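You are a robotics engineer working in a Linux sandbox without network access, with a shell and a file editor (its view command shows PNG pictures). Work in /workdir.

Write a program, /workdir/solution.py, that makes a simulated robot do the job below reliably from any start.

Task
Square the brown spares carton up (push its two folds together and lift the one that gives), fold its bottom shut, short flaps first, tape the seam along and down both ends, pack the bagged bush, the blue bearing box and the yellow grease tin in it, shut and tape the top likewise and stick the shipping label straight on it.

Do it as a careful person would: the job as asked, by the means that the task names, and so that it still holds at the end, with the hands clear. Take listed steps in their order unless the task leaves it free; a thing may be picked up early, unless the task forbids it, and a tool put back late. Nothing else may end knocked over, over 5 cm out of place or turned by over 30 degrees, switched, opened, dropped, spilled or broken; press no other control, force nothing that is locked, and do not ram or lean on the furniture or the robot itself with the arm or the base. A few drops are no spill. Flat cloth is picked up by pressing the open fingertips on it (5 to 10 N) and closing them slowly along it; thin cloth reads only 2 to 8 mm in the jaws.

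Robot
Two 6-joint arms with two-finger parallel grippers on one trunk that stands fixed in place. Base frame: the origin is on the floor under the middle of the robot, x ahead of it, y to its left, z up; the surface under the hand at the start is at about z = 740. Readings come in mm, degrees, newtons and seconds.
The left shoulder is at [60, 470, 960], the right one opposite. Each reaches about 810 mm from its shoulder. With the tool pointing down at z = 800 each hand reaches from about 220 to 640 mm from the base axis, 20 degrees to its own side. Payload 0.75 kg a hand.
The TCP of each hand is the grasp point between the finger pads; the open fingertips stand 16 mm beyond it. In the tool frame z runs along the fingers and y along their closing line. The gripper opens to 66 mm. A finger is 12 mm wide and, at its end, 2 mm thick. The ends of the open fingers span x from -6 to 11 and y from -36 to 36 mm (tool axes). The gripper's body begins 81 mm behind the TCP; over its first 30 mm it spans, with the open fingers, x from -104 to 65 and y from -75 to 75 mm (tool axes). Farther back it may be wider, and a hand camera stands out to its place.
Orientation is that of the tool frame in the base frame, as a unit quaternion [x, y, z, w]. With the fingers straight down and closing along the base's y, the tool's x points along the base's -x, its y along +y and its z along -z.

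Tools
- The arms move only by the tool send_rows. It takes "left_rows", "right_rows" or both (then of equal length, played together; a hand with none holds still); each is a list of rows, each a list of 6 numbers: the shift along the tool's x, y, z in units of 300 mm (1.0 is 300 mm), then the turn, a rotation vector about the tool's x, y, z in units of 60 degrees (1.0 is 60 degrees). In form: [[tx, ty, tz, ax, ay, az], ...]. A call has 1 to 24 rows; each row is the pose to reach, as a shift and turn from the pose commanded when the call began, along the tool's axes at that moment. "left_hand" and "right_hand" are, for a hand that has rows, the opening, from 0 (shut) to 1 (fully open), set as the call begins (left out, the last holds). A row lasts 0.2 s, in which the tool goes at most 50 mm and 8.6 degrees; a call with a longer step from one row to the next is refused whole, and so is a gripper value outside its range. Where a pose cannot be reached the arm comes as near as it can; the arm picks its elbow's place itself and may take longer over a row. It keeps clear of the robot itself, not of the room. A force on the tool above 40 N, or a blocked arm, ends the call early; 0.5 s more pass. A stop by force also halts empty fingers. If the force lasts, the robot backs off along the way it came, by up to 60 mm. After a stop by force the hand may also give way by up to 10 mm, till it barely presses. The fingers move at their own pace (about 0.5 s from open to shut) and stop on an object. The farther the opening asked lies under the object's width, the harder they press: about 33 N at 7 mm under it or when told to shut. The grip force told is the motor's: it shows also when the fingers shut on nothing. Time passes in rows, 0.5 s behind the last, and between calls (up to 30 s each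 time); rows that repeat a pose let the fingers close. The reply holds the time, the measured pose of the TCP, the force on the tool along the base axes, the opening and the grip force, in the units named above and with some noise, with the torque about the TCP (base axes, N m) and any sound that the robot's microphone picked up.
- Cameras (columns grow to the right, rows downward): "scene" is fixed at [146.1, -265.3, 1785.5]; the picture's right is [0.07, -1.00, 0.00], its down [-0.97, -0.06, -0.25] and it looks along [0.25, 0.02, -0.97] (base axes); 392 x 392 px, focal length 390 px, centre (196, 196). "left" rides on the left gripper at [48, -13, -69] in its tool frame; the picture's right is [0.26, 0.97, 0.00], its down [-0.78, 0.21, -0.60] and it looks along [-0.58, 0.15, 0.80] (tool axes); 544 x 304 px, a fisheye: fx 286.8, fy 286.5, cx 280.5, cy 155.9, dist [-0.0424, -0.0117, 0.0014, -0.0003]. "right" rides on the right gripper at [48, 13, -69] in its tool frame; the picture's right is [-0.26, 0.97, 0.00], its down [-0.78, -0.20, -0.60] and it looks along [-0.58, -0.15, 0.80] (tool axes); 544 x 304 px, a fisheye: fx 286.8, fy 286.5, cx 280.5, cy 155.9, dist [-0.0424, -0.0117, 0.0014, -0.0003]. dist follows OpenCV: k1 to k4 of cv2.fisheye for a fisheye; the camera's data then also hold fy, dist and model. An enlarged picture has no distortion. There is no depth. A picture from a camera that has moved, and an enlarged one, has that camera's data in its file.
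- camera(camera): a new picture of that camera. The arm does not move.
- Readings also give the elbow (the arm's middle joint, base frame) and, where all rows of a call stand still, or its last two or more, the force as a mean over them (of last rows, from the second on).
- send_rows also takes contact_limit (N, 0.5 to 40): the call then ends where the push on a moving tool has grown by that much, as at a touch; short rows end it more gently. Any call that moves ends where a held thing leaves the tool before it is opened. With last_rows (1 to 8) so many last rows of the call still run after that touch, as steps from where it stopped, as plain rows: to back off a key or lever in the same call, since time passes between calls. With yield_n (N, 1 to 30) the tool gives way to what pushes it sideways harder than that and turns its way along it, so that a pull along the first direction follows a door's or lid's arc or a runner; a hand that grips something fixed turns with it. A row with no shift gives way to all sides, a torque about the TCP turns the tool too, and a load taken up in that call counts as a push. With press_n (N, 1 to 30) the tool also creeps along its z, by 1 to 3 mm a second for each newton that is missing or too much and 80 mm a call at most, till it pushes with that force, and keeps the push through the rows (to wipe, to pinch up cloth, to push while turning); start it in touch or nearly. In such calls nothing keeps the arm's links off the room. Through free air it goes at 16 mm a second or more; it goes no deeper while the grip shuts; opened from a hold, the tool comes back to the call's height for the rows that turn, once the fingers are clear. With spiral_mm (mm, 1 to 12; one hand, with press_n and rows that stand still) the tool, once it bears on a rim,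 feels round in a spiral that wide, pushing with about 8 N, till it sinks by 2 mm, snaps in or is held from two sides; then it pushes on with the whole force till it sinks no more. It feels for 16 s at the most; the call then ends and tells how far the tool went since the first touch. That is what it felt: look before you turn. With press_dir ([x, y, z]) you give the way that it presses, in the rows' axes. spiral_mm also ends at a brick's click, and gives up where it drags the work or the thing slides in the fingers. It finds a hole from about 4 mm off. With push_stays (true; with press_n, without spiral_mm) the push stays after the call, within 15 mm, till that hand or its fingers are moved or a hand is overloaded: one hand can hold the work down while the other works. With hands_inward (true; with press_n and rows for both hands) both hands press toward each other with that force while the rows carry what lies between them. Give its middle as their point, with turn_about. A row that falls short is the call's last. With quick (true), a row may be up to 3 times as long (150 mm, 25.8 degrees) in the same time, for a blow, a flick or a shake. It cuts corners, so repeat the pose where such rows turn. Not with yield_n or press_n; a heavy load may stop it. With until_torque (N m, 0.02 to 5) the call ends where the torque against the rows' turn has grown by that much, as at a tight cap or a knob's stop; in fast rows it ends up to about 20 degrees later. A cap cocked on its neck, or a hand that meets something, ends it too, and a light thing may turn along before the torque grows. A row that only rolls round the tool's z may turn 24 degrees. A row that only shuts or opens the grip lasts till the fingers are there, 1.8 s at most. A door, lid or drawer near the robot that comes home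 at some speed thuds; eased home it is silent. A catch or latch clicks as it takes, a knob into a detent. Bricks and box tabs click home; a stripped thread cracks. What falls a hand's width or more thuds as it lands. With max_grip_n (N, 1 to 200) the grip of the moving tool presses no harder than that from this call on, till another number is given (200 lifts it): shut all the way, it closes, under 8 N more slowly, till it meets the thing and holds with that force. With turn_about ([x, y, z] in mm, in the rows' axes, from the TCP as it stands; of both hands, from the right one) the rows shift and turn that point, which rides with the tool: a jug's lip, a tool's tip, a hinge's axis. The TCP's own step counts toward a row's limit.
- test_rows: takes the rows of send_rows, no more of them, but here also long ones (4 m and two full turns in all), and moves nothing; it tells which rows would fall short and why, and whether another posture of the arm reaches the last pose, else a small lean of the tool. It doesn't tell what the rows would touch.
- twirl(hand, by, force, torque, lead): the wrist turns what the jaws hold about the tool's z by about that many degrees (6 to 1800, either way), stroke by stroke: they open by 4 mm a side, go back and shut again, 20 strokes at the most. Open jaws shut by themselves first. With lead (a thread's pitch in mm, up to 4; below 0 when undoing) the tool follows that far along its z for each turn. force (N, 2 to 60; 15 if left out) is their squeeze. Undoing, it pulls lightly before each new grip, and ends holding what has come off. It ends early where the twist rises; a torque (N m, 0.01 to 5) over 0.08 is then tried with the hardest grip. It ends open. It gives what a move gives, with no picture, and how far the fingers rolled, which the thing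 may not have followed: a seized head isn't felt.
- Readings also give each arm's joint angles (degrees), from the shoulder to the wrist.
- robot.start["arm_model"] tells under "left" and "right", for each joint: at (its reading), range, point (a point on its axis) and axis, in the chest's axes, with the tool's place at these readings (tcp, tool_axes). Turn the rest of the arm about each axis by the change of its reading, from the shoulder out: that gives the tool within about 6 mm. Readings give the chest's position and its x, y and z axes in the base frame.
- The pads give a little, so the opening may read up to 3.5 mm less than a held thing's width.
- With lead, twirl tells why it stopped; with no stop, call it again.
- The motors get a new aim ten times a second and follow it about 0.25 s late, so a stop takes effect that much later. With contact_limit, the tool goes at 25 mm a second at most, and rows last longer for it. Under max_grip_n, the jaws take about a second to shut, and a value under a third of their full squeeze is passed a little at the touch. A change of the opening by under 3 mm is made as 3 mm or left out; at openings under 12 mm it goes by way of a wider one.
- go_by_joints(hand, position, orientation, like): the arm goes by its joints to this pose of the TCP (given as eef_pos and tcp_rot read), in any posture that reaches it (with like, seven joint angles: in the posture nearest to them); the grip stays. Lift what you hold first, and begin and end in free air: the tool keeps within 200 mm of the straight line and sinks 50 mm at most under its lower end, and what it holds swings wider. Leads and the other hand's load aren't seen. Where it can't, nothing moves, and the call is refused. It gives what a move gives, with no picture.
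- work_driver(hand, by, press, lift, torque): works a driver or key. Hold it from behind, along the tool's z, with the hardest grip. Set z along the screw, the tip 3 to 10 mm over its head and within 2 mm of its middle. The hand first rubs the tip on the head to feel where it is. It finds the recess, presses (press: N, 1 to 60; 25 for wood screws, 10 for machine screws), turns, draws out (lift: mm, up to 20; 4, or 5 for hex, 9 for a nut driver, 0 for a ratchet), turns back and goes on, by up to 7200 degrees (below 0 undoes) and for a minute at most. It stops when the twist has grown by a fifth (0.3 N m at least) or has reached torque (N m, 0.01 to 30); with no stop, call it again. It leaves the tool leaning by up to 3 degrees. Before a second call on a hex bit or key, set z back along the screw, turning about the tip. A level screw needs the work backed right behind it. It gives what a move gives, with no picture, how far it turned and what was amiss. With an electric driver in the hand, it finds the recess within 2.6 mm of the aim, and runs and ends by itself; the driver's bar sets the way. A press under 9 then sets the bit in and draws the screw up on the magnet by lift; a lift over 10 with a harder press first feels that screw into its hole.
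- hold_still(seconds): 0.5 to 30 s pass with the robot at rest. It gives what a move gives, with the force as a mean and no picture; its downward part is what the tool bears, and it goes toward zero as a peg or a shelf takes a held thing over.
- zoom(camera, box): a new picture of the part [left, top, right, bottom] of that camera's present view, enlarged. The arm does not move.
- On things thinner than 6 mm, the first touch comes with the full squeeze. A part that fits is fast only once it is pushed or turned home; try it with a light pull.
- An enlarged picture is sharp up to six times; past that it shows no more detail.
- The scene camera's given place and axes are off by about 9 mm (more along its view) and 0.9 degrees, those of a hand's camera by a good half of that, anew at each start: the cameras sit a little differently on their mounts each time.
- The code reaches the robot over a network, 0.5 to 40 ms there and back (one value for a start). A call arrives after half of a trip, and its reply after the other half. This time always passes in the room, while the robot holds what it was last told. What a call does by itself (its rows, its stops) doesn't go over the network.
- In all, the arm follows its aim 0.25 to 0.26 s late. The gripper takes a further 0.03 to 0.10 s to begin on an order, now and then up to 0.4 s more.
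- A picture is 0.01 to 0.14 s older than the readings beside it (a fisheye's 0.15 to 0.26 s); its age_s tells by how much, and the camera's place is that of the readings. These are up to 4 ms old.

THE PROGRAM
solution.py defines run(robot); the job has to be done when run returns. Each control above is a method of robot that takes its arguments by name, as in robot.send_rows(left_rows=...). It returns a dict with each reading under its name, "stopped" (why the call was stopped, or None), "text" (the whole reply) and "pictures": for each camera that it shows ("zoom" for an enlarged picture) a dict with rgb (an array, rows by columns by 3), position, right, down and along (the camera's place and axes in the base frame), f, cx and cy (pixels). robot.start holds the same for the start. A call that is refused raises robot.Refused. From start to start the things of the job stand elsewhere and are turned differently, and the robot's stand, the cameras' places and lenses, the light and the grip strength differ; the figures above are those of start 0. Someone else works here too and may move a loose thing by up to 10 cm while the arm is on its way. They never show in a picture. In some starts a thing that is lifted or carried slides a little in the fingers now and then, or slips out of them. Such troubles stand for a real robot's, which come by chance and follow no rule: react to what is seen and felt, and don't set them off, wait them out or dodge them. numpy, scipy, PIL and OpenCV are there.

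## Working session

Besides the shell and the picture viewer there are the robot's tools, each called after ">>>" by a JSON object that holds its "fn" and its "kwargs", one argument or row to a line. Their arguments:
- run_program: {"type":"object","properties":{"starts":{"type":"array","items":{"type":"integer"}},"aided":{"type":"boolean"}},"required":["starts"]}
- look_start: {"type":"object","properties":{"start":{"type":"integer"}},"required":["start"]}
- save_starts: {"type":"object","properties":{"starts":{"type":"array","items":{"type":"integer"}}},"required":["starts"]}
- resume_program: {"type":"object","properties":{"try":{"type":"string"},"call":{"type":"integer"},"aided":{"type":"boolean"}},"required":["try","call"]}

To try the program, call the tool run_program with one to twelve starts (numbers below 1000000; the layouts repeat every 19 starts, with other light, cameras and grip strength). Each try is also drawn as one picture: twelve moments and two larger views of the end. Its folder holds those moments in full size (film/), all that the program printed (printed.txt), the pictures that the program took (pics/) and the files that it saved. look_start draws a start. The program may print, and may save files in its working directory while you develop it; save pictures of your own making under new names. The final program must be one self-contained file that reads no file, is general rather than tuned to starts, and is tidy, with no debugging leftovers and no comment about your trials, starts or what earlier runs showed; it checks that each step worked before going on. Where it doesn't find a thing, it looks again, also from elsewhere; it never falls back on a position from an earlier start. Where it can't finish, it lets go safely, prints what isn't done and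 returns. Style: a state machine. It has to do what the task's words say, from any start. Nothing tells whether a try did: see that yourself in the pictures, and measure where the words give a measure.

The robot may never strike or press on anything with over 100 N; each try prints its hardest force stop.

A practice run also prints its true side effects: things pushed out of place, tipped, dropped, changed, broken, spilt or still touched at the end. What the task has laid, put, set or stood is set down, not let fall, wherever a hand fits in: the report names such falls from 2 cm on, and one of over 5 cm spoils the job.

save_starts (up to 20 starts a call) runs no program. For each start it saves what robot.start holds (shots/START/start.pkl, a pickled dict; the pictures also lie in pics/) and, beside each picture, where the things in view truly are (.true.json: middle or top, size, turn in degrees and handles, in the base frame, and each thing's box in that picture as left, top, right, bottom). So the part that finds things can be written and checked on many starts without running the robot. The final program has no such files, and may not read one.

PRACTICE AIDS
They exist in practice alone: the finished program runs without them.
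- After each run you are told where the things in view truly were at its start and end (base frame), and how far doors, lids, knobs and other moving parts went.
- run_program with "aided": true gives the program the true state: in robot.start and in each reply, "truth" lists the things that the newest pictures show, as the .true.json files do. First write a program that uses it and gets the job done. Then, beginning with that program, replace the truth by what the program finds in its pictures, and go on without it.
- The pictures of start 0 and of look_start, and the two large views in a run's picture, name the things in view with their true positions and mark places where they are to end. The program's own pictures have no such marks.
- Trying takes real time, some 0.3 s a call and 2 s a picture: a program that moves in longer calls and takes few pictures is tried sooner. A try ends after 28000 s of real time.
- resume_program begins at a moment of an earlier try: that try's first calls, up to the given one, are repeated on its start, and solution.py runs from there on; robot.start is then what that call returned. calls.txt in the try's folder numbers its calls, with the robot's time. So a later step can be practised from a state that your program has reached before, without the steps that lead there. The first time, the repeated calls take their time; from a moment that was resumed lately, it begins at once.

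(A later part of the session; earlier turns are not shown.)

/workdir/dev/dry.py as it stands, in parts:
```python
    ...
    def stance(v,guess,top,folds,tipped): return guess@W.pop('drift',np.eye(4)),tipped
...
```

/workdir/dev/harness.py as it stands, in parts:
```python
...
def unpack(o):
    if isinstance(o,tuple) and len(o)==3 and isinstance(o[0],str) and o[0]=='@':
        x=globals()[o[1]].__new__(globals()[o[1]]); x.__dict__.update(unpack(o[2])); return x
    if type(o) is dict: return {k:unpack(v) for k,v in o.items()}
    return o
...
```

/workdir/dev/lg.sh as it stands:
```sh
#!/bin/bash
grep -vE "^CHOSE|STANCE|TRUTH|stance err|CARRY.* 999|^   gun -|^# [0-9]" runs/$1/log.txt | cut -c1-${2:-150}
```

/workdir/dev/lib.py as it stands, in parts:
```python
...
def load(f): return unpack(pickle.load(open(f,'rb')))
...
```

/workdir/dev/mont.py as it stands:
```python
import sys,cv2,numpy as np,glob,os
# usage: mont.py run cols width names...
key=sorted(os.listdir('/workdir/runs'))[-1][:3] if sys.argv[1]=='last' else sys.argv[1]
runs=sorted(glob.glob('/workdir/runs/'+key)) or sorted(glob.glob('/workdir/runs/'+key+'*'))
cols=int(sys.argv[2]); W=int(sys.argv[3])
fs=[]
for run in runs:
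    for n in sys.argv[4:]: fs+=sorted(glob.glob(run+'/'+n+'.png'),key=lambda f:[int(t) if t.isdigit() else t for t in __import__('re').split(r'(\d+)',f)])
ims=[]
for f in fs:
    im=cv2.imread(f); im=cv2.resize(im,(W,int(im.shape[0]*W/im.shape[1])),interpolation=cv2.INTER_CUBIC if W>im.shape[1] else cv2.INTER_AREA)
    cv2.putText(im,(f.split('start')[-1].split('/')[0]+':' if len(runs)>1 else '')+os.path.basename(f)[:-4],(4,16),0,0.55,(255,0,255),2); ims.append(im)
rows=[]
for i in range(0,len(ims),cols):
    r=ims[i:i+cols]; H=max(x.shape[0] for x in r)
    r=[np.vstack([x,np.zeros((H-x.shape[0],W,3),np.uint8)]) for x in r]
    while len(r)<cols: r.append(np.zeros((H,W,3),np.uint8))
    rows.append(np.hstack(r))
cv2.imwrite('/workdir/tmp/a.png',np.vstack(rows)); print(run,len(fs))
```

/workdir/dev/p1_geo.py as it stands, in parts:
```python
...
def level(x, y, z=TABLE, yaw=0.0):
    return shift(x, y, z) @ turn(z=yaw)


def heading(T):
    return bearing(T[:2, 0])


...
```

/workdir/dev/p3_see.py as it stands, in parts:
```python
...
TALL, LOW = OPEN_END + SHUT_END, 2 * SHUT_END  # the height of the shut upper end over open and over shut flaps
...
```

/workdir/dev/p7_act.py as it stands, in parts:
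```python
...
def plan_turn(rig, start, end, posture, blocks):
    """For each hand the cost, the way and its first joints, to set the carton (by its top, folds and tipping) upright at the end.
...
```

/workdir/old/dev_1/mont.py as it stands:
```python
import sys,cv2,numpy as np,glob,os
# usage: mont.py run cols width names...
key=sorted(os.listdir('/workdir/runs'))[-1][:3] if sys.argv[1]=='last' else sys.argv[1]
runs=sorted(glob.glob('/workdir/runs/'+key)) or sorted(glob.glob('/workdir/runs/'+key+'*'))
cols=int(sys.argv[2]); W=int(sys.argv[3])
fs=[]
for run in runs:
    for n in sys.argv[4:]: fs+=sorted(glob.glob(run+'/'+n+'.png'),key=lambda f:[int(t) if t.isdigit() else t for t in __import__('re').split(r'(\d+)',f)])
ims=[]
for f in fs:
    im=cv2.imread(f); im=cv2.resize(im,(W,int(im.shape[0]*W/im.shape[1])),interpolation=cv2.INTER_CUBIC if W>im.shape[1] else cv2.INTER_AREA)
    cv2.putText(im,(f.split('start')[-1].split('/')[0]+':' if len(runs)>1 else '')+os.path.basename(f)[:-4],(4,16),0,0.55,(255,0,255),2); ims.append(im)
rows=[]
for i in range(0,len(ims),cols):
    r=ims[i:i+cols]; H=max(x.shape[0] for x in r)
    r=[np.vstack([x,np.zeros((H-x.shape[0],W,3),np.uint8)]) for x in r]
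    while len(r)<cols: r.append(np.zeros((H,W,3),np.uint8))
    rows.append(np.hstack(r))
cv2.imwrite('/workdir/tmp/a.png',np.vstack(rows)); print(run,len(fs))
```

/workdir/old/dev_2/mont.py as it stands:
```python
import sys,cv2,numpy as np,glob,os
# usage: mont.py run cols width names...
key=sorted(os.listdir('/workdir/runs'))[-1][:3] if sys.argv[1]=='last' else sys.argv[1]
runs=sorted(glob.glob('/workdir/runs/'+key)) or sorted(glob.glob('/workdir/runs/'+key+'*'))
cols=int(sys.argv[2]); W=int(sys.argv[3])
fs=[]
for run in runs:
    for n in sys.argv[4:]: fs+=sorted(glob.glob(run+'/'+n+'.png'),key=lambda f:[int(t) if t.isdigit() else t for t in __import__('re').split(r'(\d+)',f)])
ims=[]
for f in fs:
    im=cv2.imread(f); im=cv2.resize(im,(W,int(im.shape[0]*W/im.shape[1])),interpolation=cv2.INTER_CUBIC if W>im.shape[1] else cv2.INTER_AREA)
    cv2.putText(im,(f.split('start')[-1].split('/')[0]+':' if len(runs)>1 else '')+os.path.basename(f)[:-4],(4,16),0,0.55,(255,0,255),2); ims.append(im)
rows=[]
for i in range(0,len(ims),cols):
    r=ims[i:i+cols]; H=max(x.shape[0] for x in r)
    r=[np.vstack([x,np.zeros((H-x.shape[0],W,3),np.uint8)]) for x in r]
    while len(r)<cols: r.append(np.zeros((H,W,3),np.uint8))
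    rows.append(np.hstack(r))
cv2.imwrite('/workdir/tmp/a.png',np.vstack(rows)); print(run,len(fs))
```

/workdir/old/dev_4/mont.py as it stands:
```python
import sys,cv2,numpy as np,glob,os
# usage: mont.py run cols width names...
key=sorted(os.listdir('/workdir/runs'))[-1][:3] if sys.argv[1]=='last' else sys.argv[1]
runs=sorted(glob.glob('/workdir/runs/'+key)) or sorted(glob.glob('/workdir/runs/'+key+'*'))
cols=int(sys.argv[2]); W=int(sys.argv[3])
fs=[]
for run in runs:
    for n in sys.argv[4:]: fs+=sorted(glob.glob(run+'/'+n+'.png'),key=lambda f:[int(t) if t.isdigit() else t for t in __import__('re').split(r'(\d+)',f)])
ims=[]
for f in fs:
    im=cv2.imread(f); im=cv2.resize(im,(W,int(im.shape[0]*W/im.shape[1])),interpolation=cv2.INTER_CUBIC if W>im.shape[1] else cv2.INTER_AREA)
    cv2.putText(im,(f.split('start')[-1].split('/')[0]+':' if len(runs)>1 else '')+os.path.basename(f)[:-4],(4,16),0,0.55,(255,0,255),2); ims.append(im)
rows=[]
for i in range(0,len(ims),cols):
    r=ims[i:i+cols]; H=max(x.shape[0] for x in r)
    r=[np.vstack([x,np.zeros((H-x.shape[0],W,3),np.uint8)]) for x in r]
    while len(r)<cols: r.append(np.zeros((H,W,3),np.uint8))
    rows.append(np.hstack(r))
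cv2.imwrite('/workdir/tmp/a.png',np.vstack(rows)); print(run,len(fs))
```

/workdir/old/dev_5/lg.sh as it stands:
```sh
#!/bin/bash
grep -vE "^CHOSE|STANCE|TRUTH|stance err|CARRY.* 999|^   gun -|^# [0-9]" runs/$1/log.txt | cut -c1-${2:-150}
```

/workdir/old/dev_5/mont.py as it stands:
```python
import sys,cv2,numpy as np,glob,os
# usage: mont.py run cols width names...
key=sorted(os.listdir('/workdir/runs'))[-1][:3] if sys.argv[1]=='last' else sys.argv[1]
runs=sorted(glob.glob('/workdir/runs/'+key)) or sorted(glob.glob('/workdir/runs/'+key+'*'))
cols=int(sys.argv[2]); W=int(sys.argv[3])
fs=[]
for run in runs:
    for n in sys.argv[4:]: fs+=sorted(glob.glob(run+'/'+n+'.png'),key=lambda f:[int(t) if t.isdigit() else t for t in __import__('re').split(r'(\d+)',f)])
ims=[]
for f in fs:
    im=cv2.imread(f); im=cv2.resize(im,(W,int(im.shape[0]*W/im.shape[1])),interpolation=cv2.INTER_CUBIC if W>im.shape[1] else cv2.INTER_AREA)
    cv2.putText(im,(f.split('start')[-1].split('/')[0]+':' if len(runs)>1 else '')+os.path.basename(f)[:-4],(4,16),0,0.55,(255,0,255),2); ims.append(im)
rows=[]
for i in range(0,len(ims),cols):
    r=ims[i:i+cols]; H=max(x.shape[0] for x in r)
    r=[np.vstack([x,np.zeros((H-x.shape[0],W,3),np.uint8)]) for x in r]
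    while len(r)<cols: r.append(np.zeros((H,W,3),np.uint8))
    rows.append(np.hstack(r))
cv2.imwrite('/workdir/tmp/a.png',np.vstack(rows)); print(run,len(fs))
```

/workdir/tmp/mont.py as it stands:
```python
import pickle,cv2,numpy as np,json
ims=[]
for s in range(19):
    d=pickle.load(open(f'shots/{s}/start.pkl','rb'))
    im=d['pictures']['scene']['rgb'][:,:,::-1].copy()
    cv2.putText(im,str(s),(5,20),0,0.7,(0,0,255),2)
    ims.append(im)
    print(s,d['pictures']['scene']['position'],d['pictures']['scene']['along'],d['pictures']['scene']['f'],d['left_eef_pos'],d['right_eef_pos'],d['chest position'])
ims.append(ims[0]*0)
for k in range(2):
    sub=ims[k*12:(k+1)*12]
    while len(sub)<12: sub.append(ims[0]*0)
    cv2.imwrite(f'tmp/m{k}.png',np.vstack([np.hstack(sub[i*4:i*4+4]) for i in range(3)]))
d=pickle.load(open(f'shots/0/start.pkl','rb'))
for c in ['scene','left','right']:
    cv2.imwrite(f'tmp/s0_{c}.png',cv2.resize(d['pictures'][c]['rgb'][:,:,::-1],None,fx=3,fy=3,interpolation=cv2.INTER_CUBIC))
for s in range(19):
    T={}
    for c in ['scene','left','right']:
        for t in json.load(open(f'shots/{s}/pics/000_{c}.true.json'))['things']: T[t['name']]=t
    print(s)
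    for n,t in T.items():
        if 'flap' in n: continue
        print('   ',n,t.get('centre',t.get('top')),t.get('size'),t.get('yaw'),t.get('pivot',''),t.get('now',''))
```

```bash
cd /workdir && cat > tmp/a2.py <<'E'
exec(open('/workdir/dev/lib.py').read())
job=unpack(pickle.load(open('runs/075_start31/ck_293_pack.pkl','rb'))[1])
rig=job.rig; print(job.stance[:2,3],heading(job.stance),job.work[:2,3],heading(job.work),job.posture)
blocks=job.blocks(); print([ (inv(b[0])[:3,3].round(),b[1]) for b in blocks])
def c(s,e,p=job.posture): 
    pl=plan_turn(rig,s,e,p,blocks); return [round(min(v[0],999)) for v in pl.values()]
print('asis',c(job.stance,job.work),'inplace',c(job.stance,job.stance),'work',c(job.work,job.work),'shift',c(job.stance,job.work,(TALL,np.full(4,90),0)))
for d in [(10,0,0),(-10,0,0),(0,10,0),(0,-10,0),(0,0,5),(0,0,-5),(0,0,10),(20,0,0),(30,0,0),(0,-20,0)]:
    print(d,c(job.work@level(d[0],d[1],0,d[2]),job.work))
E
python3 tmp/a2.py; dev/lg.sh 075_start31 150 | grep "ASTRAY\|STANCE\|CHOSE turn\|==" | tail -32
```

```text
[ 355.6 -222.5] 35.6796439209746 [ 325. -215.] 21.0 (109.0, array([0., 0., 0., 0.]), -180)
[(array([273.,  33., 760.]), array([21., 20.])), (array([240., 115., 751.]), array([26., 26., 11.])), (array([331., 219., 755.]), array([25., 15.])), (array([ 610., -390.,  858.]), array([ 50., 260., 150.])), (array([401.,  28., 778.]), array([59. , 60. , 37.5])), (array([376.,  21., 807.]), array([57., 38.,  2.])), (array([ 421., -680.,  769.]), array([54., 29.])), (array([ 507., -707.,  769.]), array([38., 31., 27.])), (array([ 308., -728.,  769.]), array([70., 12., 15.]))]
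asis [73, 999] inplace [81, 999] work [55, 30] shift [41, 32]
(10, 0, 0) [53, 29]
(-10, 0, 0) [55, 32]
(0, 10, 0) [54, 29]
(0, -10, 0) [55, 30]
(0, 0, 5) [62, 37]
(0, 0, -5) [46, 29]
(0, 0, 10) [75, 37]
(20, 0, 0) [51, 28]
(30, 0, 0) [49, 28]
(0, -20, 0) [55, 32]
== survey #0 t 0
== calibrate #9 t 7
== survey #56 t 57
== make_room #71 t 65
== make_room #91 t 99
== make_room #107 t 127
== square #109 t 127
== stand_up #135 t 184
== fold_shorts #146 t 204
== crease_shorts #156 t 220
== ready_gun #175 t 254
== fold_longs #180 t 261
== take_gun #200 t 292
== tape #215 t 322
== return_gun #267 t 421
== check_tape #279 t 447
== turn_over #289 t 463
== pack #293 t 471
ASTRAY [ 24.8 -17.1   0.    0.    0.   14.5] -180
== pack #294 t 471
ASTRAY [ 24.9 -17.1   0.    0.    0.   14.5] -180
== pack #295 t 471
ASTRAY [ 24.8 -17.1   0.    0.    0.   14.4] -180
== pack #296 t 471
ASTRAY [ 24.8 -17.1   0.    0.    0.   14.5] -180
== pack #297 t 471
ASTRAY [ 24.9 -17.1   0.    0.    0.   14.5] -180
```

```bash
cd /workdir && dev/lg.sh 075_start29 170 | sed -n '/== turn_over/,$p' | head -70
```

```text
== turn_over #420 t 744
#426 squeeze l p [312 -74 855] e [-0.6 -3.3  4.6] F [-8 12 -1] w 0.0 q [  68   37  104   18  -29 -102]
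#426 squeeze r p [ 467 -302  852] e [-0.7  1.1 -1.3] F [  9 -10  -2] w 49.9 q [  -1   52   79   61  100 -148]
#429 turned l p [329 -64 855] e [ 0.3 -3.5  6.7] F [-7  9  0] w 0.0 q [ 66  37 105  13 -29  81]
#429 turned r p [ 472 -302  847] e [-2.3 -1.1 -1.9] F [ 3 -9  0] w 49.9 q [ 0 47 84 58 91 33]
== pack #432 t 770
   ITEM bagged [ 372. -257.] err [ -59.3 -297.6] 0 z [740.0, 780.0] tilt 0
   ITEM blue b [568. 120.] err [17.4 13.1] -44 z [740.0, 762.0] tilt 0
   ITEM yellow [458. 153.] err [ 3.5 28.2] 0 z [740.0, 770.0] tilt 0
CARRY right blue bearing box 72 [ 78.  45.  66. -27.  58.  82.] [ 50.  14.  85. -25.  70.  78.]
CARRY right blue bearing box 76 [ 73.  35.  85. -20.  35.  48.] [ 50.  14.  85. -25.  70.  78.]
CARRY right blue bearing box 84 [ 63.  34.  87.  12.  31. -14.] [ 50.  14.  85. -25.  70.  78.]
CARRY right blue bearing box 83 [ 77.  50.  56. -26.  62.  78.] [ 50.  14.  85. -25.  70.  78.]
CARRY right blue bearing box 93 [ 74.  42.  72. -18.  42.  46.] [ 50.  14.  85. -25.  70.  78.]
CARRY right blue bearing box 79 [ 74.  47.  63. -26.  58.  77.] [ 50.  14.  85. -25.  70.  78.]
CARRY right blue bearing box 100 [ 62.  39.  78.  12.  35. -15.] [ 50.  14.  85. -25.  70.  78.]
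CARRY right blue bearing box 83 [ 72.  48.  60. -26.  58.  74.] [ 50.  14.  85. -25.  70.  78.]
CARRY right blue bearing box 83 [ 78.  60.  38. -26.  84. 102.] [ 50.  14.  85. -25.  70.  78.]
CARRY right blue bearing box 73 [ 74.  43.  70. -27.  54.  78.] [ 50.  14.  85. -25.  70.  78.]
CARRY right blue bearing box 144 [ 68.  47.  62. -25.  55.  70.] [ 50.  14.  85. -25.  70.  78.]
CARRY left blue bearing box 40 [ 43.  45.  59. -13.  67.  48.] [ 52.  25.  98.   7.  46. -28.]
ASIDE blue bearing box left [568.4 120.1] [340.  80.] True
   ITEM blue b [554. 103.] err [ 3.4 -3.8] -1 z [740.0, 762.0] tilt 0
TROUBLE pack the left hand cannot reach [561. 103. 807.] | expect:117 < move:280 < grasp_item:1817 < carry:2069 < set_aside:2085 < pack:2315
== pack #444 t 789
ASTRAY [-3.2 -0.4  0.   0.   0.  -2.8] 0
#451 squeeze l p [337 -60 826] e [7.3 0.9 4.9] F [-9 16  2] w 0.0 q [ 64  41 104   7 -32  -4]
#451 squeeze r p [ 462 -309  818] e [-2.6 -1.9 -1.3] F [  9 -14  -2] w 49.9 q [-2 44 96 63 78 12]
#452 turned l p [333 -63 850] e [ 5.9 -1.   8.8] F [-6 11  1] w 0.0 q [ 65  38 105   9 -30  -6]
#452 turned r p [ 469 -306  837] e [-3.9 -4.8 -2.5] F [  3 -11   0] w 49.9 q [-2 43 92 61 82 16]
== pack #455 t 805
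   ITEM blue b [573. 118.] err [21.7 11.5] -44 z [740.0, 762.0] tilt 0
   ITEM yellow [454. 150.] err [ 0.5 25.2] 0 z [740.0, 770.0] tilt 0
CARRY right blue bearing box 72 [ 78.  45.  66. -27.  58.  82.] [ 49.  14.  85. -25.  69.  75.]
CARRY right blue bearing box 76 [ 73.  35.  85. -20.  35.  48.] [ 49.  14.  85. -25.  69.  75.]
CARRY right blue bearing box 84 [ 63.  34.  87.  12.  31. -14.] [ 49.  14.  85. -25.  69.  75.]
CARRY right blue bearing box 83 [ 77.  50.  56. -26.  62.  78.] [ 49.  14.  85. -25.  69.  75.]
CARRY right blue bearing box 93 [ 74.  42.  72. -18.  42.  46.] [ 49.  14.  85. -25.  69.  75.]
CARRY right blue bearing box 87 [ 71.  39.  77. -17.  39.  44.] [ 49.  14.  85. -25.  69.  75.]
CARRY right blue bearing box 79 [ 74.  47.  63. -26.  58.  77.] [ 49.  14.  85. -25.  69.  75.]
CARRY right blue bearing box 100 [ 62.  39.  78.  12.  35. -15.] [ 49.  14.  85. -25.  69.  75.]
CARRY right blue bearing box 70 [ 76.  42.  72. -28.  54.  81.] [ 49.  14.  85. -25.  69.  75.]
CARRY right blue bearing box 99 [ 70.  26. 102. -23.  28.  50.] [ 49.  14.  85. -25.  69.  75.]
CARRY right blue bearing box 132 [ 59.  37.  81.  15.  34. -20.] [ 49.  14.  85. -25.  69.  75.]
CARRY right blue bearing box 73 [ 74.  43.  70. -27.  54.  78.] [ 49.  14.  85. -25.  69.  75.]
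CARRY right blue bearing box 141 [ 63.  37.  82. -13.  34.  33.] [ 49.  14.  85. -25.  69.  75.]
CARRY left blue bearing box 41 [ 49.  38.  80. -33.  47.  69.] [ 66.  30.  93. -37.  60. 102.]
ASIDE blue bearing box left [572.7 118.5] [340.  80.] True
   ITEM blue b [555. 103.] err [ 3.5 -4.3] -1 z [740.0, 762.0] tilt 0
TROUBLE pack the left hand cannot reach [559. 101. 805.] | expect:117 < move:280 < grasp_item:1817 < carry:2069 < set_aside:2085 < pack:2315
== pack #466 t 820
   ITEM blue b [575. 117.] err [23.8  9.7] -44 z [740.0, 762.0] tilt 0
   ITEM yellow [455. 150.] err [ 1.2 25.3] 0 z [740.0, 770.0] tilt 0
CARRY right blue bearing box 72 [ 78.  45.  66. -27.  58.  82.] [ 49.  14.  85. -25.  69.  75.]
CARRY right blue bearing box 76 [ 73.  35.  85. -20.  35.  48.] [ 49.  14.  85. -25.  69.  75.]
CARRY right blue bearing box 84 [ 63.  34.  87.  12.  31. -14.] [ 49.  14.  85. -25.  69.  75.]
CARRY right blue bearing box 83 [ 77.  50.  56. -26.  62.  78.] [ 49.  14.  85. -25.  69.  75.]
CARRY right blue bearing box 93 [ 74.  42.  72. -18.  42.  46.] [ 49.  14.  85. -25.  69.  75.]
CARRY right blue bearing box 87 [ 71.  39.  77. -17.  39.  44.] [ 49.  14.  85. -25.  69.  75.]
CARRY right blue bearing box 79 [ 74.  47.  63. -26.  58.  77.] [ 49.  14.  85. -25.  69.  75.]
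CARRY right blue bearing box 100 [ 62.  39.  78.  12.  35. -15.] [ 49.  14.  85. -25.  69.  75.]
CARRY right blue bearing box 74 [ 69.  30.  95. -20.  30.  45.] [ 49.  14.  85. -25.  69.  75.]
CARRY right blue bearing box 100 [ 70.  26. 102. -23.  28.  50.] [ 49.  14.  85. -25.  69.  75.]
CARRY right blue bearing box 133 [ 59.  37.  81.  15.  34. -20.] [ 49.  14.  85. -25.  69.  75.]
CARRY right blue bearing box 73 [ 74.  43.  70. -27.  54.  78.] [ 49.  14.  85. -25.  69.  75.]
CARRY left blue bearing box 42 [ 49.  39.  79. -33.  47.  69.] [ 66.  30.  93. -37.  60. 102.]
ASIDE blue bearing box left [574.8 116.7] [340.  80.] True
   ITEM blue b [554. 103.] err [ 3.2 -4.2] -1 z [740.0, 762.0] tilt 0
TROUBLE pack the left hand cannot reach [561. 101. 805.] | expect:117 < move:280 < grasp_item:1817 < carry:2069 < set_aside:2085 < pack:2315
== pack #475 t 829
```

```bash
cd /workdir && ls runs/075_start29/ | grep "v43\|v44" | tr '\n' ' '; python3 dev/mont.py 075_start29 3 520 v433z v434z v435z v436z v440l 2>&1 | tail -3
```

```text
v435z.pkl v435z.png v436z.pkl v436z.png v437z.pkl v437z.png v438z.pkl v438z.png v439s.pkl v439s.png v442l.pkl v442l.png v445z.pkl v445z.png /workdir/runs/075_start29 2
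```

```bash
cd /workdir && cat dev/mont.py; python3 dev/mont.py 075_start29 3 520 v435z v436z v437z v438z v439s v442l 2>&1 | tail -3
```

```text
import sys,cv2,numpy as np,glob,os
# usage: mont.py run cols width names...
key=sorted(os.listdir('/workdir/runs'))[-1][:3] if sys.argv[1]=='last' else sys.argv[1]
runs=sorted(glob.glob('/workdir/runs/'+key)) or sorted(glob.glob('/workdir/runs/'+key+'*'))
cols=int(sys.argv[2]); W=int(sys.argv[3])
fs=[]
for run in runs:
    for n in sys.argv[4:]: fs+=sorted(glob.glob(run+'/'+n+'.png'),key=lambda f:[int(t) if t.isdigit() else t for t in __import__('re').split(r'(\d+)',f)])
ims=[]
for f in fs:
    im=cv2.imread(f); im=cv2.resize(im,(W,int(im.shape[0]*W/im.shape[1])),interpolation=cv2.INTER_CUBIC if W>im.shape[1] else cv2.INTER_AREA)
    cv2.putText(im,(f.split('start')[-1].split('/')[0]+':' if len(runs)>1 else '')+os.path.basename(f)[:-4],(4,16),0,0.55,(255,0,255),2); ims.append(im)
rows=[]
for i in range(0,len(ims),cols):
    r=ims[i:i+cols]; H=max(x.shape[0] for x in r)
    r=[np.vstack([x,np.zeros((H-x.shape[0],W,3),np.uint8)]) for x in r]
    while len(r)<cols: r.append(np.zeros((H,W,3),np.uint8))
    rows.append(np.hstack(r))
cv2.imwrite('/workdir/tmp/a.png',np.vstack(rows)); print(run,len(fs))
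/workdir/runs/075_start29 6
```

View /workdir/tmp/a.png

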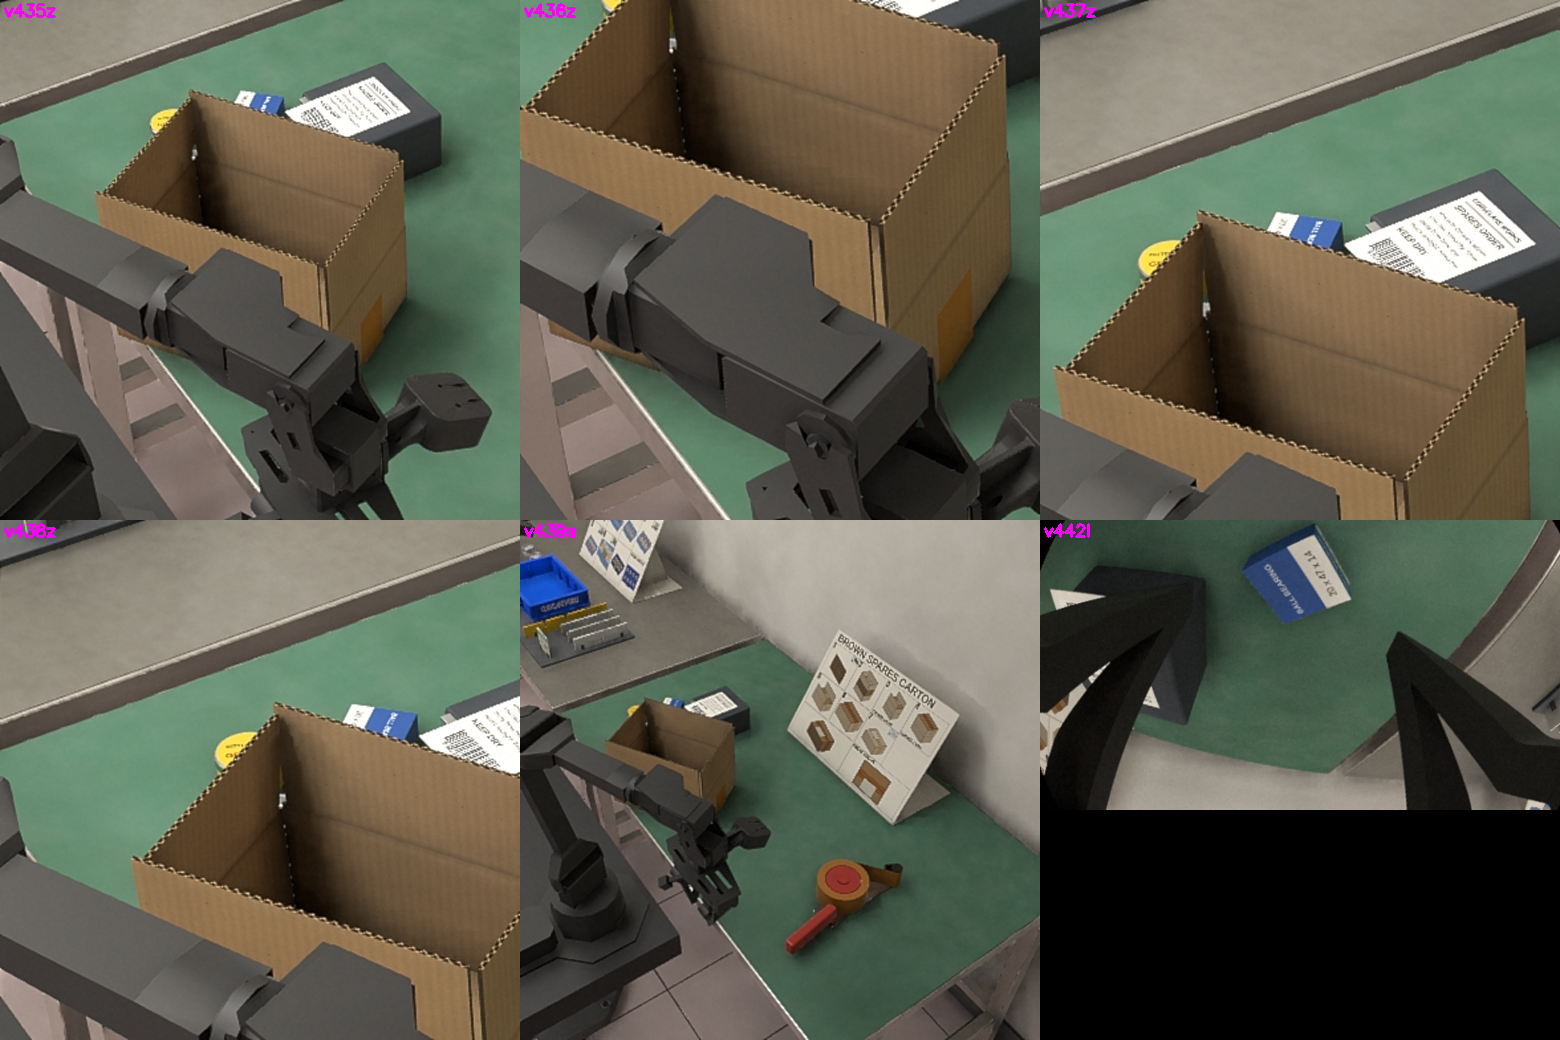

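```bash
cd /workdir && python3 - <<'E'
import json,glob,os,numpy as np
for s in sorted(map(int,os.listdir('shots'))):
    d=json.load(open(f'shots/{s}/pics/000_scene.json'))
    print(s,s%19,np.round(d['position']),np.round(d['along'],2),round(d['f']),d.get('cx'),d.get('cy'))
E
```

```text
0 0 [ 146. -265. 1786.] [ 0.25  0.02 -0.97] 390 196.0 196.0
1 1 [  74.  -17. 1694.] [ 0.38 -0.12 -0.91] 500 196.0 196.0
2 2 [ 129.  127. 1721.] [ 0.18 -0.36 -0.92] 447 196.0 196.0
3 3 [ 128.  350. 2063.] [ 0.2  -0.32 -0.93] 513 196.0 196.0
4 4 [ 236.  -60. 1841.] [ 0.11 -0.   -0.99] 400 196.0 196.0
5 5 [ 262.   90. 1752.] [ 0.15 -0.31 -0.94] 419 196.0 196.0
6 6 [ 137. -155. 1766.] [ 0.24  0.   -0.97] 462 196.0 196.0
7 7 [ 282.  -97. 1768.] [ 0.17 -0.05 -0.98] 412 196.0 196.0
8 8 [   3. -270. 1721.] [ 0.36  0.09 -0.93] 428 196.0 196.0
9 9 [  28.  -11. 1747.] [ 0.34 -0.11 -0.93] 494 196.0 196.0
10 10 [ 281.  -56. 1772.] [ 0.28 -0.21 -0.94] 478 196.0 196.0
11 11 [ 135. -239. 1766.] [ 0.31  0.06 -0.95] 404 196.0 196.0
12 12 [-129.  293. 1656.] [ 0.38 -0.43 -0.82] 465 196.0 196.0
13 13 [  82.  -54. 2126.] [ 0.24 -0.02 -0.97] 538 196.0 196.0
14 14 [ 270.  -13. 1786.] [ 0.14 -0.21 -0.97] 397 196.0 196.0
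15 15 [ -16.  -28. 1739.] [ 0.36  0.03 -0.93] 452 196.0 196.0
16 16 [ 190. -102. 1793.] [ 0.27 -0.21 -0.94] 443 196.0 196.0
17 17 [  80. -349. 2085.] [ 0.25  0.14 -0.96] 524 196.0 196.0
18 18 [ 255.  -80. 1753.] [ 0.11 -0.04 -0.99] 401 196.0 196.0
```

>>> {"fn": "save_starts", "kwargs": {
  "starts": [29,30,31,34,37,100,101,102,103,104,105,106,107,108,109,110,111,112,113,114]
}}

```text
shots/29: start.pkl, pics/000_scene.true.json, pics/000_right.true.json, pics/000_left.true.json
shots/30: start.pkl, pics/000_scene.true.json, pics/000_right.true.json, pics/000_left.true.json
shots/31: start.pkl, pics/000_scene.true.json, pics/000_right.true.json, pics/000_left.true.json
shots/34: start.pkl, pics/000_scene.true.json, pics/000_right.true.json, pics/000_left.true.json
shots/37: start.pkl, pics/000_scene.true.json, pics/000_right.true.json, pics/000_left.true.json
shots/100: start.pkl, pics/000_scene.true.json, pics/000_right.true.json, pics/000_left.true.json
shots/101: start.pkl, pics/000_scene.true.json, pics/000_right.true.json, pics/000_left.true.json
shots/102: start.pkl, pics/000_scene.true.json, pics/000_right.true.json, pics/000_left.true.json
shots/103: start.pkl, pics/000_scene.true.json, pics/000_right.true.json, pics/000_left.true.json
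shots/104: start.pkl, pics/000_scene.true.json, pics/000_right.true.json, pics/000_left.true.json
shots/105: start.pkl, pics/000_scene.true.json, pics/000_right.true.json, pics/000_left.true.json
shots/106: start.pkl, pics/000_scene.true.json, pics/000_right.true.json, pics/000_left.true.json
shots/107: start.pkl, pics/000_scene.true.json, pics/000_right.true.json, pics/000_left.true.json
shots/108: start.pkl, pics/000_scene.true.json, pics/000_right.true.json, pics/000_left.true.json
shots/109: start.pkl, pics/000_scene.true.json, pics/000_right.true.json, pics/000_left.true.json
shots/110: start.pkl, pics/000_scene.true.json, pics/000_right.true.json, pics/000_left.true.json
shots/111: start.pkl, pics/000_scene.true.json, pics/000_right.true.json, pics/000_left.true.json
shots/112: start.pkl, pics/000_scene.true.json, pics/000_right.true.json, pics/000_left.true.json
shots/113: start.pkl, pics/000_scene.true.json, pics/000_right.true.json, pics/000_left.true.json
shots/114: start.pkl, pics/000_scene.true.json, pics/000_right.true.json, pics/000_left.true.json
```

>>> {"fn": "save_starts", "kwargs": {
  "starts": [115,116,117,118,119,120,121,122,123,124,125,126,127,128,129,130,131,132,133,134]
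}}

```text
shots/115: start.pkl, pics/000_scene.true.json, pics/000_right.true.json, pics/000_left.true.json
shots/116: start.pkl, pics/000_scene.true.json, pics/000_right.true.json, pics/000_left.true.json
shots/117: start.pkl, pics/000_scene.true.json, pics/000_right.true.json, pics/000_left.true.json
shots/118: start.pkl, pics/000_scene.true.json, pics/000_right.true.json, pics/000_left.true.json
shots/119: start.pkl, pics/000_scene.true.json, pics/000_right.true.json, pics/000_left.true.json
shots/120: start.pkl, pics/000_scene.true.json, pics/000_right.true.json, pics/000_left.true.json
shots/121: start.pkl, pics/000_scene.true.json, pics/000_right.true.json, pics/000_left.true.json
shots/122: start.pkl, pics/000_scene.true.json, pics/000_right.true.json, pics/000_left.true.json
shots/123: start.pkl, pics/000_scene.true.json, pics/000_right.true.json, pics/000_left.true.json
shots/124: start.pkl, pics/000_scene.true.json, pics/000_right.true.json, pics/000_left.true.json
shots/125: start.pkl, pics/000_scene.true.json, pics/000_right.true.json, pics/000_left.true.json
shots/126: start.pkl, pics/000_scene.true.json, pics/000_right.true.json, pics/000_left.true.json
shots/127: start.pkl, pics/000_scene.true.json, pics/000_right.true.json, pics/000_left.true.json
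shots/128: start.pkl, pics/000_scene.true.json, pics/000_right.true.json, pics/000_left.true.json
shots/129: start.pkl, pics/000_scene.true.json, pics/000_right.true.json, pics/000_left.true.json
shots/130: start.pkl, pics/000_scene.true.json, pics/000_right.true.json, pics/000_left.true.json
shots/131: start.pkl, pics/000_scene.true.json, pics/000_right.true.json, pics/000_left.true.json
shots/132: start.pkl, pics/000_scene.true.json, pics/000_right.true.json, pics/000_left.true.json
shots/133: start.pkl, pics/000_scene.true.json, pics/000_right.true.json, pics/000_left.true.json
shots/134: start.pkl, pics/000_scene.true.json, pics/000_right.true.json, pics/000_left.true.json
```

>>> {"fn": "save_starts", "kwargs": {
  "starts": [135,136,137,138,139,140,141,142,143,144,145,146,147,148,149,150,151,152,153,154]
}}

```text
shots/135: start.pkl, pics/000_scene.true.json, pics/000_right.true.json, pics/000_left.true.json
shots/136: start.pkl, pics/000_scene.true.json, pics/000_right.true.json, pics/000_left.true.json
shots/137: start.pkl, pics/000_scene.true.json, pics/000_right.true.json, pics/000_left.true.json
shots/138: start.pkl, pics/000_scene.true.json, pics/000_right.true.json, pics/000_left.true.json
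shots/139: start.pkl, pics/000_scene.true.json, pics/000_right.true.json, pics/000_left.true.json
shots/140: start.pkl, pics/000_scene.true.json, pics/000_right.true.json, pics/000_left.true.json
shots/141: start.pkl, pics/000_scene.true.json, pics/000_right.true.json, pics/000_left.true.json
shots/142: start.pkl, pics/000_scene.true.json, pics/000_right.true.json, pics/000_left.true.json
shots/143: start.pkl, pics/000_scene.true.json, pics/000_right.true.json, pics/000_left.true.json
shots/144: start.pkl, pics/000_scene.true.json, pics/000_right.true.json, pics/000_left.true.json
shots/145: start.pkl, pics/000_scene.true.json, pics/000_right.true.json, pics/000_left.true.json
shots/146: start.pkl, pics/000_scene.true.json, pics/000_right.true.json, pics/000_left.true.json
shots/147: start.pkl, pics/000_scene.true.json, pics/000_right.true.json, pics/000_left.true.json
shots/148: start.pkl, pics/000_scene.true.json, pics/000_right.true.json, pics/000_left.true.json
shots/149: start.pkl, pics/000_scene.true.json, pics/000_right.true.json, pics/000_left.true.json
shots/150: start.pkl, pics/000_scene.true.json, pics/000_right.true.json, pics/000_left.true.json
shots/151: start.pkl, pics/000_scene.true.json, pics/000_right.true.json, pics/000_left.true.json
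shots/152: start.pkl, pics/000_scene.true.json, pics/000_right.true.json, pics/000_left.true.json
shots/153: start.pkl, pics/000_scene.true.json, pics/000_right.true.json, pics/000_left.true.json
shots/154: start.pkl, pics/000_scene.true.json, pics/000_right.true.json, pics/000_left.true.json
```

```bash
cd /workdir && python3 - <<'E'
import json,glob,os,numpy as np
rows=[]
for s in sorted(map(int,os.listdir('shots'))):
    d=json.load(open(f'shots/{s}/pics/000_scene.json'))
    p=np.array(d['position']); a=np.array(d['along']); hit=p+a*(740-p[2])/a[2]
    v=np.array([370,-190,800])-p
    rows.append((np.degrees(np.arctan2(np.hypot(*v[:2]),-v[2])),s,s%19,p.round().astype(int).tolist(),hit[:2].round().astype(int).tolist(),round(d['f']),d.get('cx'),round(np.degrees(np.arctan2(-v[1],-v[0])))))
rows.sort()
print(np.array([r[0] for r in rows]).round())
for r in rows[-22:]: print(round(r[0]),*r[1:])
E
```

```text
[ 4.  6.  6.  7.  8.  8.  9.  9.  9. 10. 10. 10. 10. 11. 12. 12. 12. 12.
 12. 13. 13. 13. 13. 13. 13. 13. 13. 13. 13. 14. 14. 14. 14. 14. 14. 15.
 15. 15. 15. 16. 16. 17. 17. 17. 17. 17. 17. 17. 18. 18. 18. 18. 18. 18.
 19. 19. 19. 19. 19. 21. 21. 21. 21. 21. 22. 22. 22. 23. 23. 23. 23. 24.
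 25. 25. 33. 39. 45. 47. 52.]
19 116 2 [-64, -81, 2077] [391, -143] 538 196.0 166
19 131 17 [-28, -379, 2045] [455, -140] 528 196.0 -155
21 115 1 [74, -26, 1695] [478, -141] 509 196.0 151
21 113 18 [-82, -96, 2022] [447, -98] 538 196.0 168
21 1 1 [74, -17, 1694] [475, -145] 500 196.0 150
21 120 6 [14, -184, 1721] [425, -147] 466 196.0 179
21 108 13 [36, -37, 1744] [446, -89] 465 196.0 155
22 8 8 [3, -270, 1721] [383, -176] 428 196.0 -168
22 9 9 [28, -11, 1747] [391, -133] 494 196.0 152
22 148 15 [-143, -118, 2059] [387, 2] 538 196.0 172
23 141 8 [-142, -287, 2040] [402, -165] 538 196.0 -169
23 111 16 [-14, 109, 1943] [517, 55] 318 196.0 142
23 110 15 [-109, 71, 2078] [406, 4] 538 196.0 151
23 2 2 [129, 127, 1721] [324, -259] 447 196.0 127
24 15 15 [-16, -28, 1739] [368, 9] 452 196.0 157
25 31 12 [-57, -22, 1795] [355, -149] 447 196.0 159
25 3 3 [128, 350, 2063] [415, -108] 513 196.0 114
33 105 10 [86, 464, 1892] [472, -283] 538 196.0 113
39 12 12 [-129, 293, 1656] [291, -190] 465 196.0 136
45 135 2 [-114, 333, 1504] [433, -253] 472 196.0 133
47 29 10 [-141, -1324, 1955] [600, -244] 538 196.0 -114
52 130 16 [-212, 252, 1381] [532, -361] 478 196.0 143
```

```bash
cd /workdir && python3 - <<'E'
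import cv2,numpy as np,pickle
ims=[]
for s in (105,135,130,29,12,111):
    st=pickle.load(open(f'shots/{s}/start.pkl','rb')); im=cv2.resize(st['pictures']['scene']['rgb'][:,:,::-1],(500,500),interpolation=cv2.INTER_CUBIC)
    cv2.putText(im,str(s),(4,16),0,0.55,(255,0,255),2); ims.append(im)
cv2.imwrite('tmp/a.png',np.vstack([np.hstack(ims[:3]),np.hstack(ims[3:])]))
E
```

```text
(no output)
```

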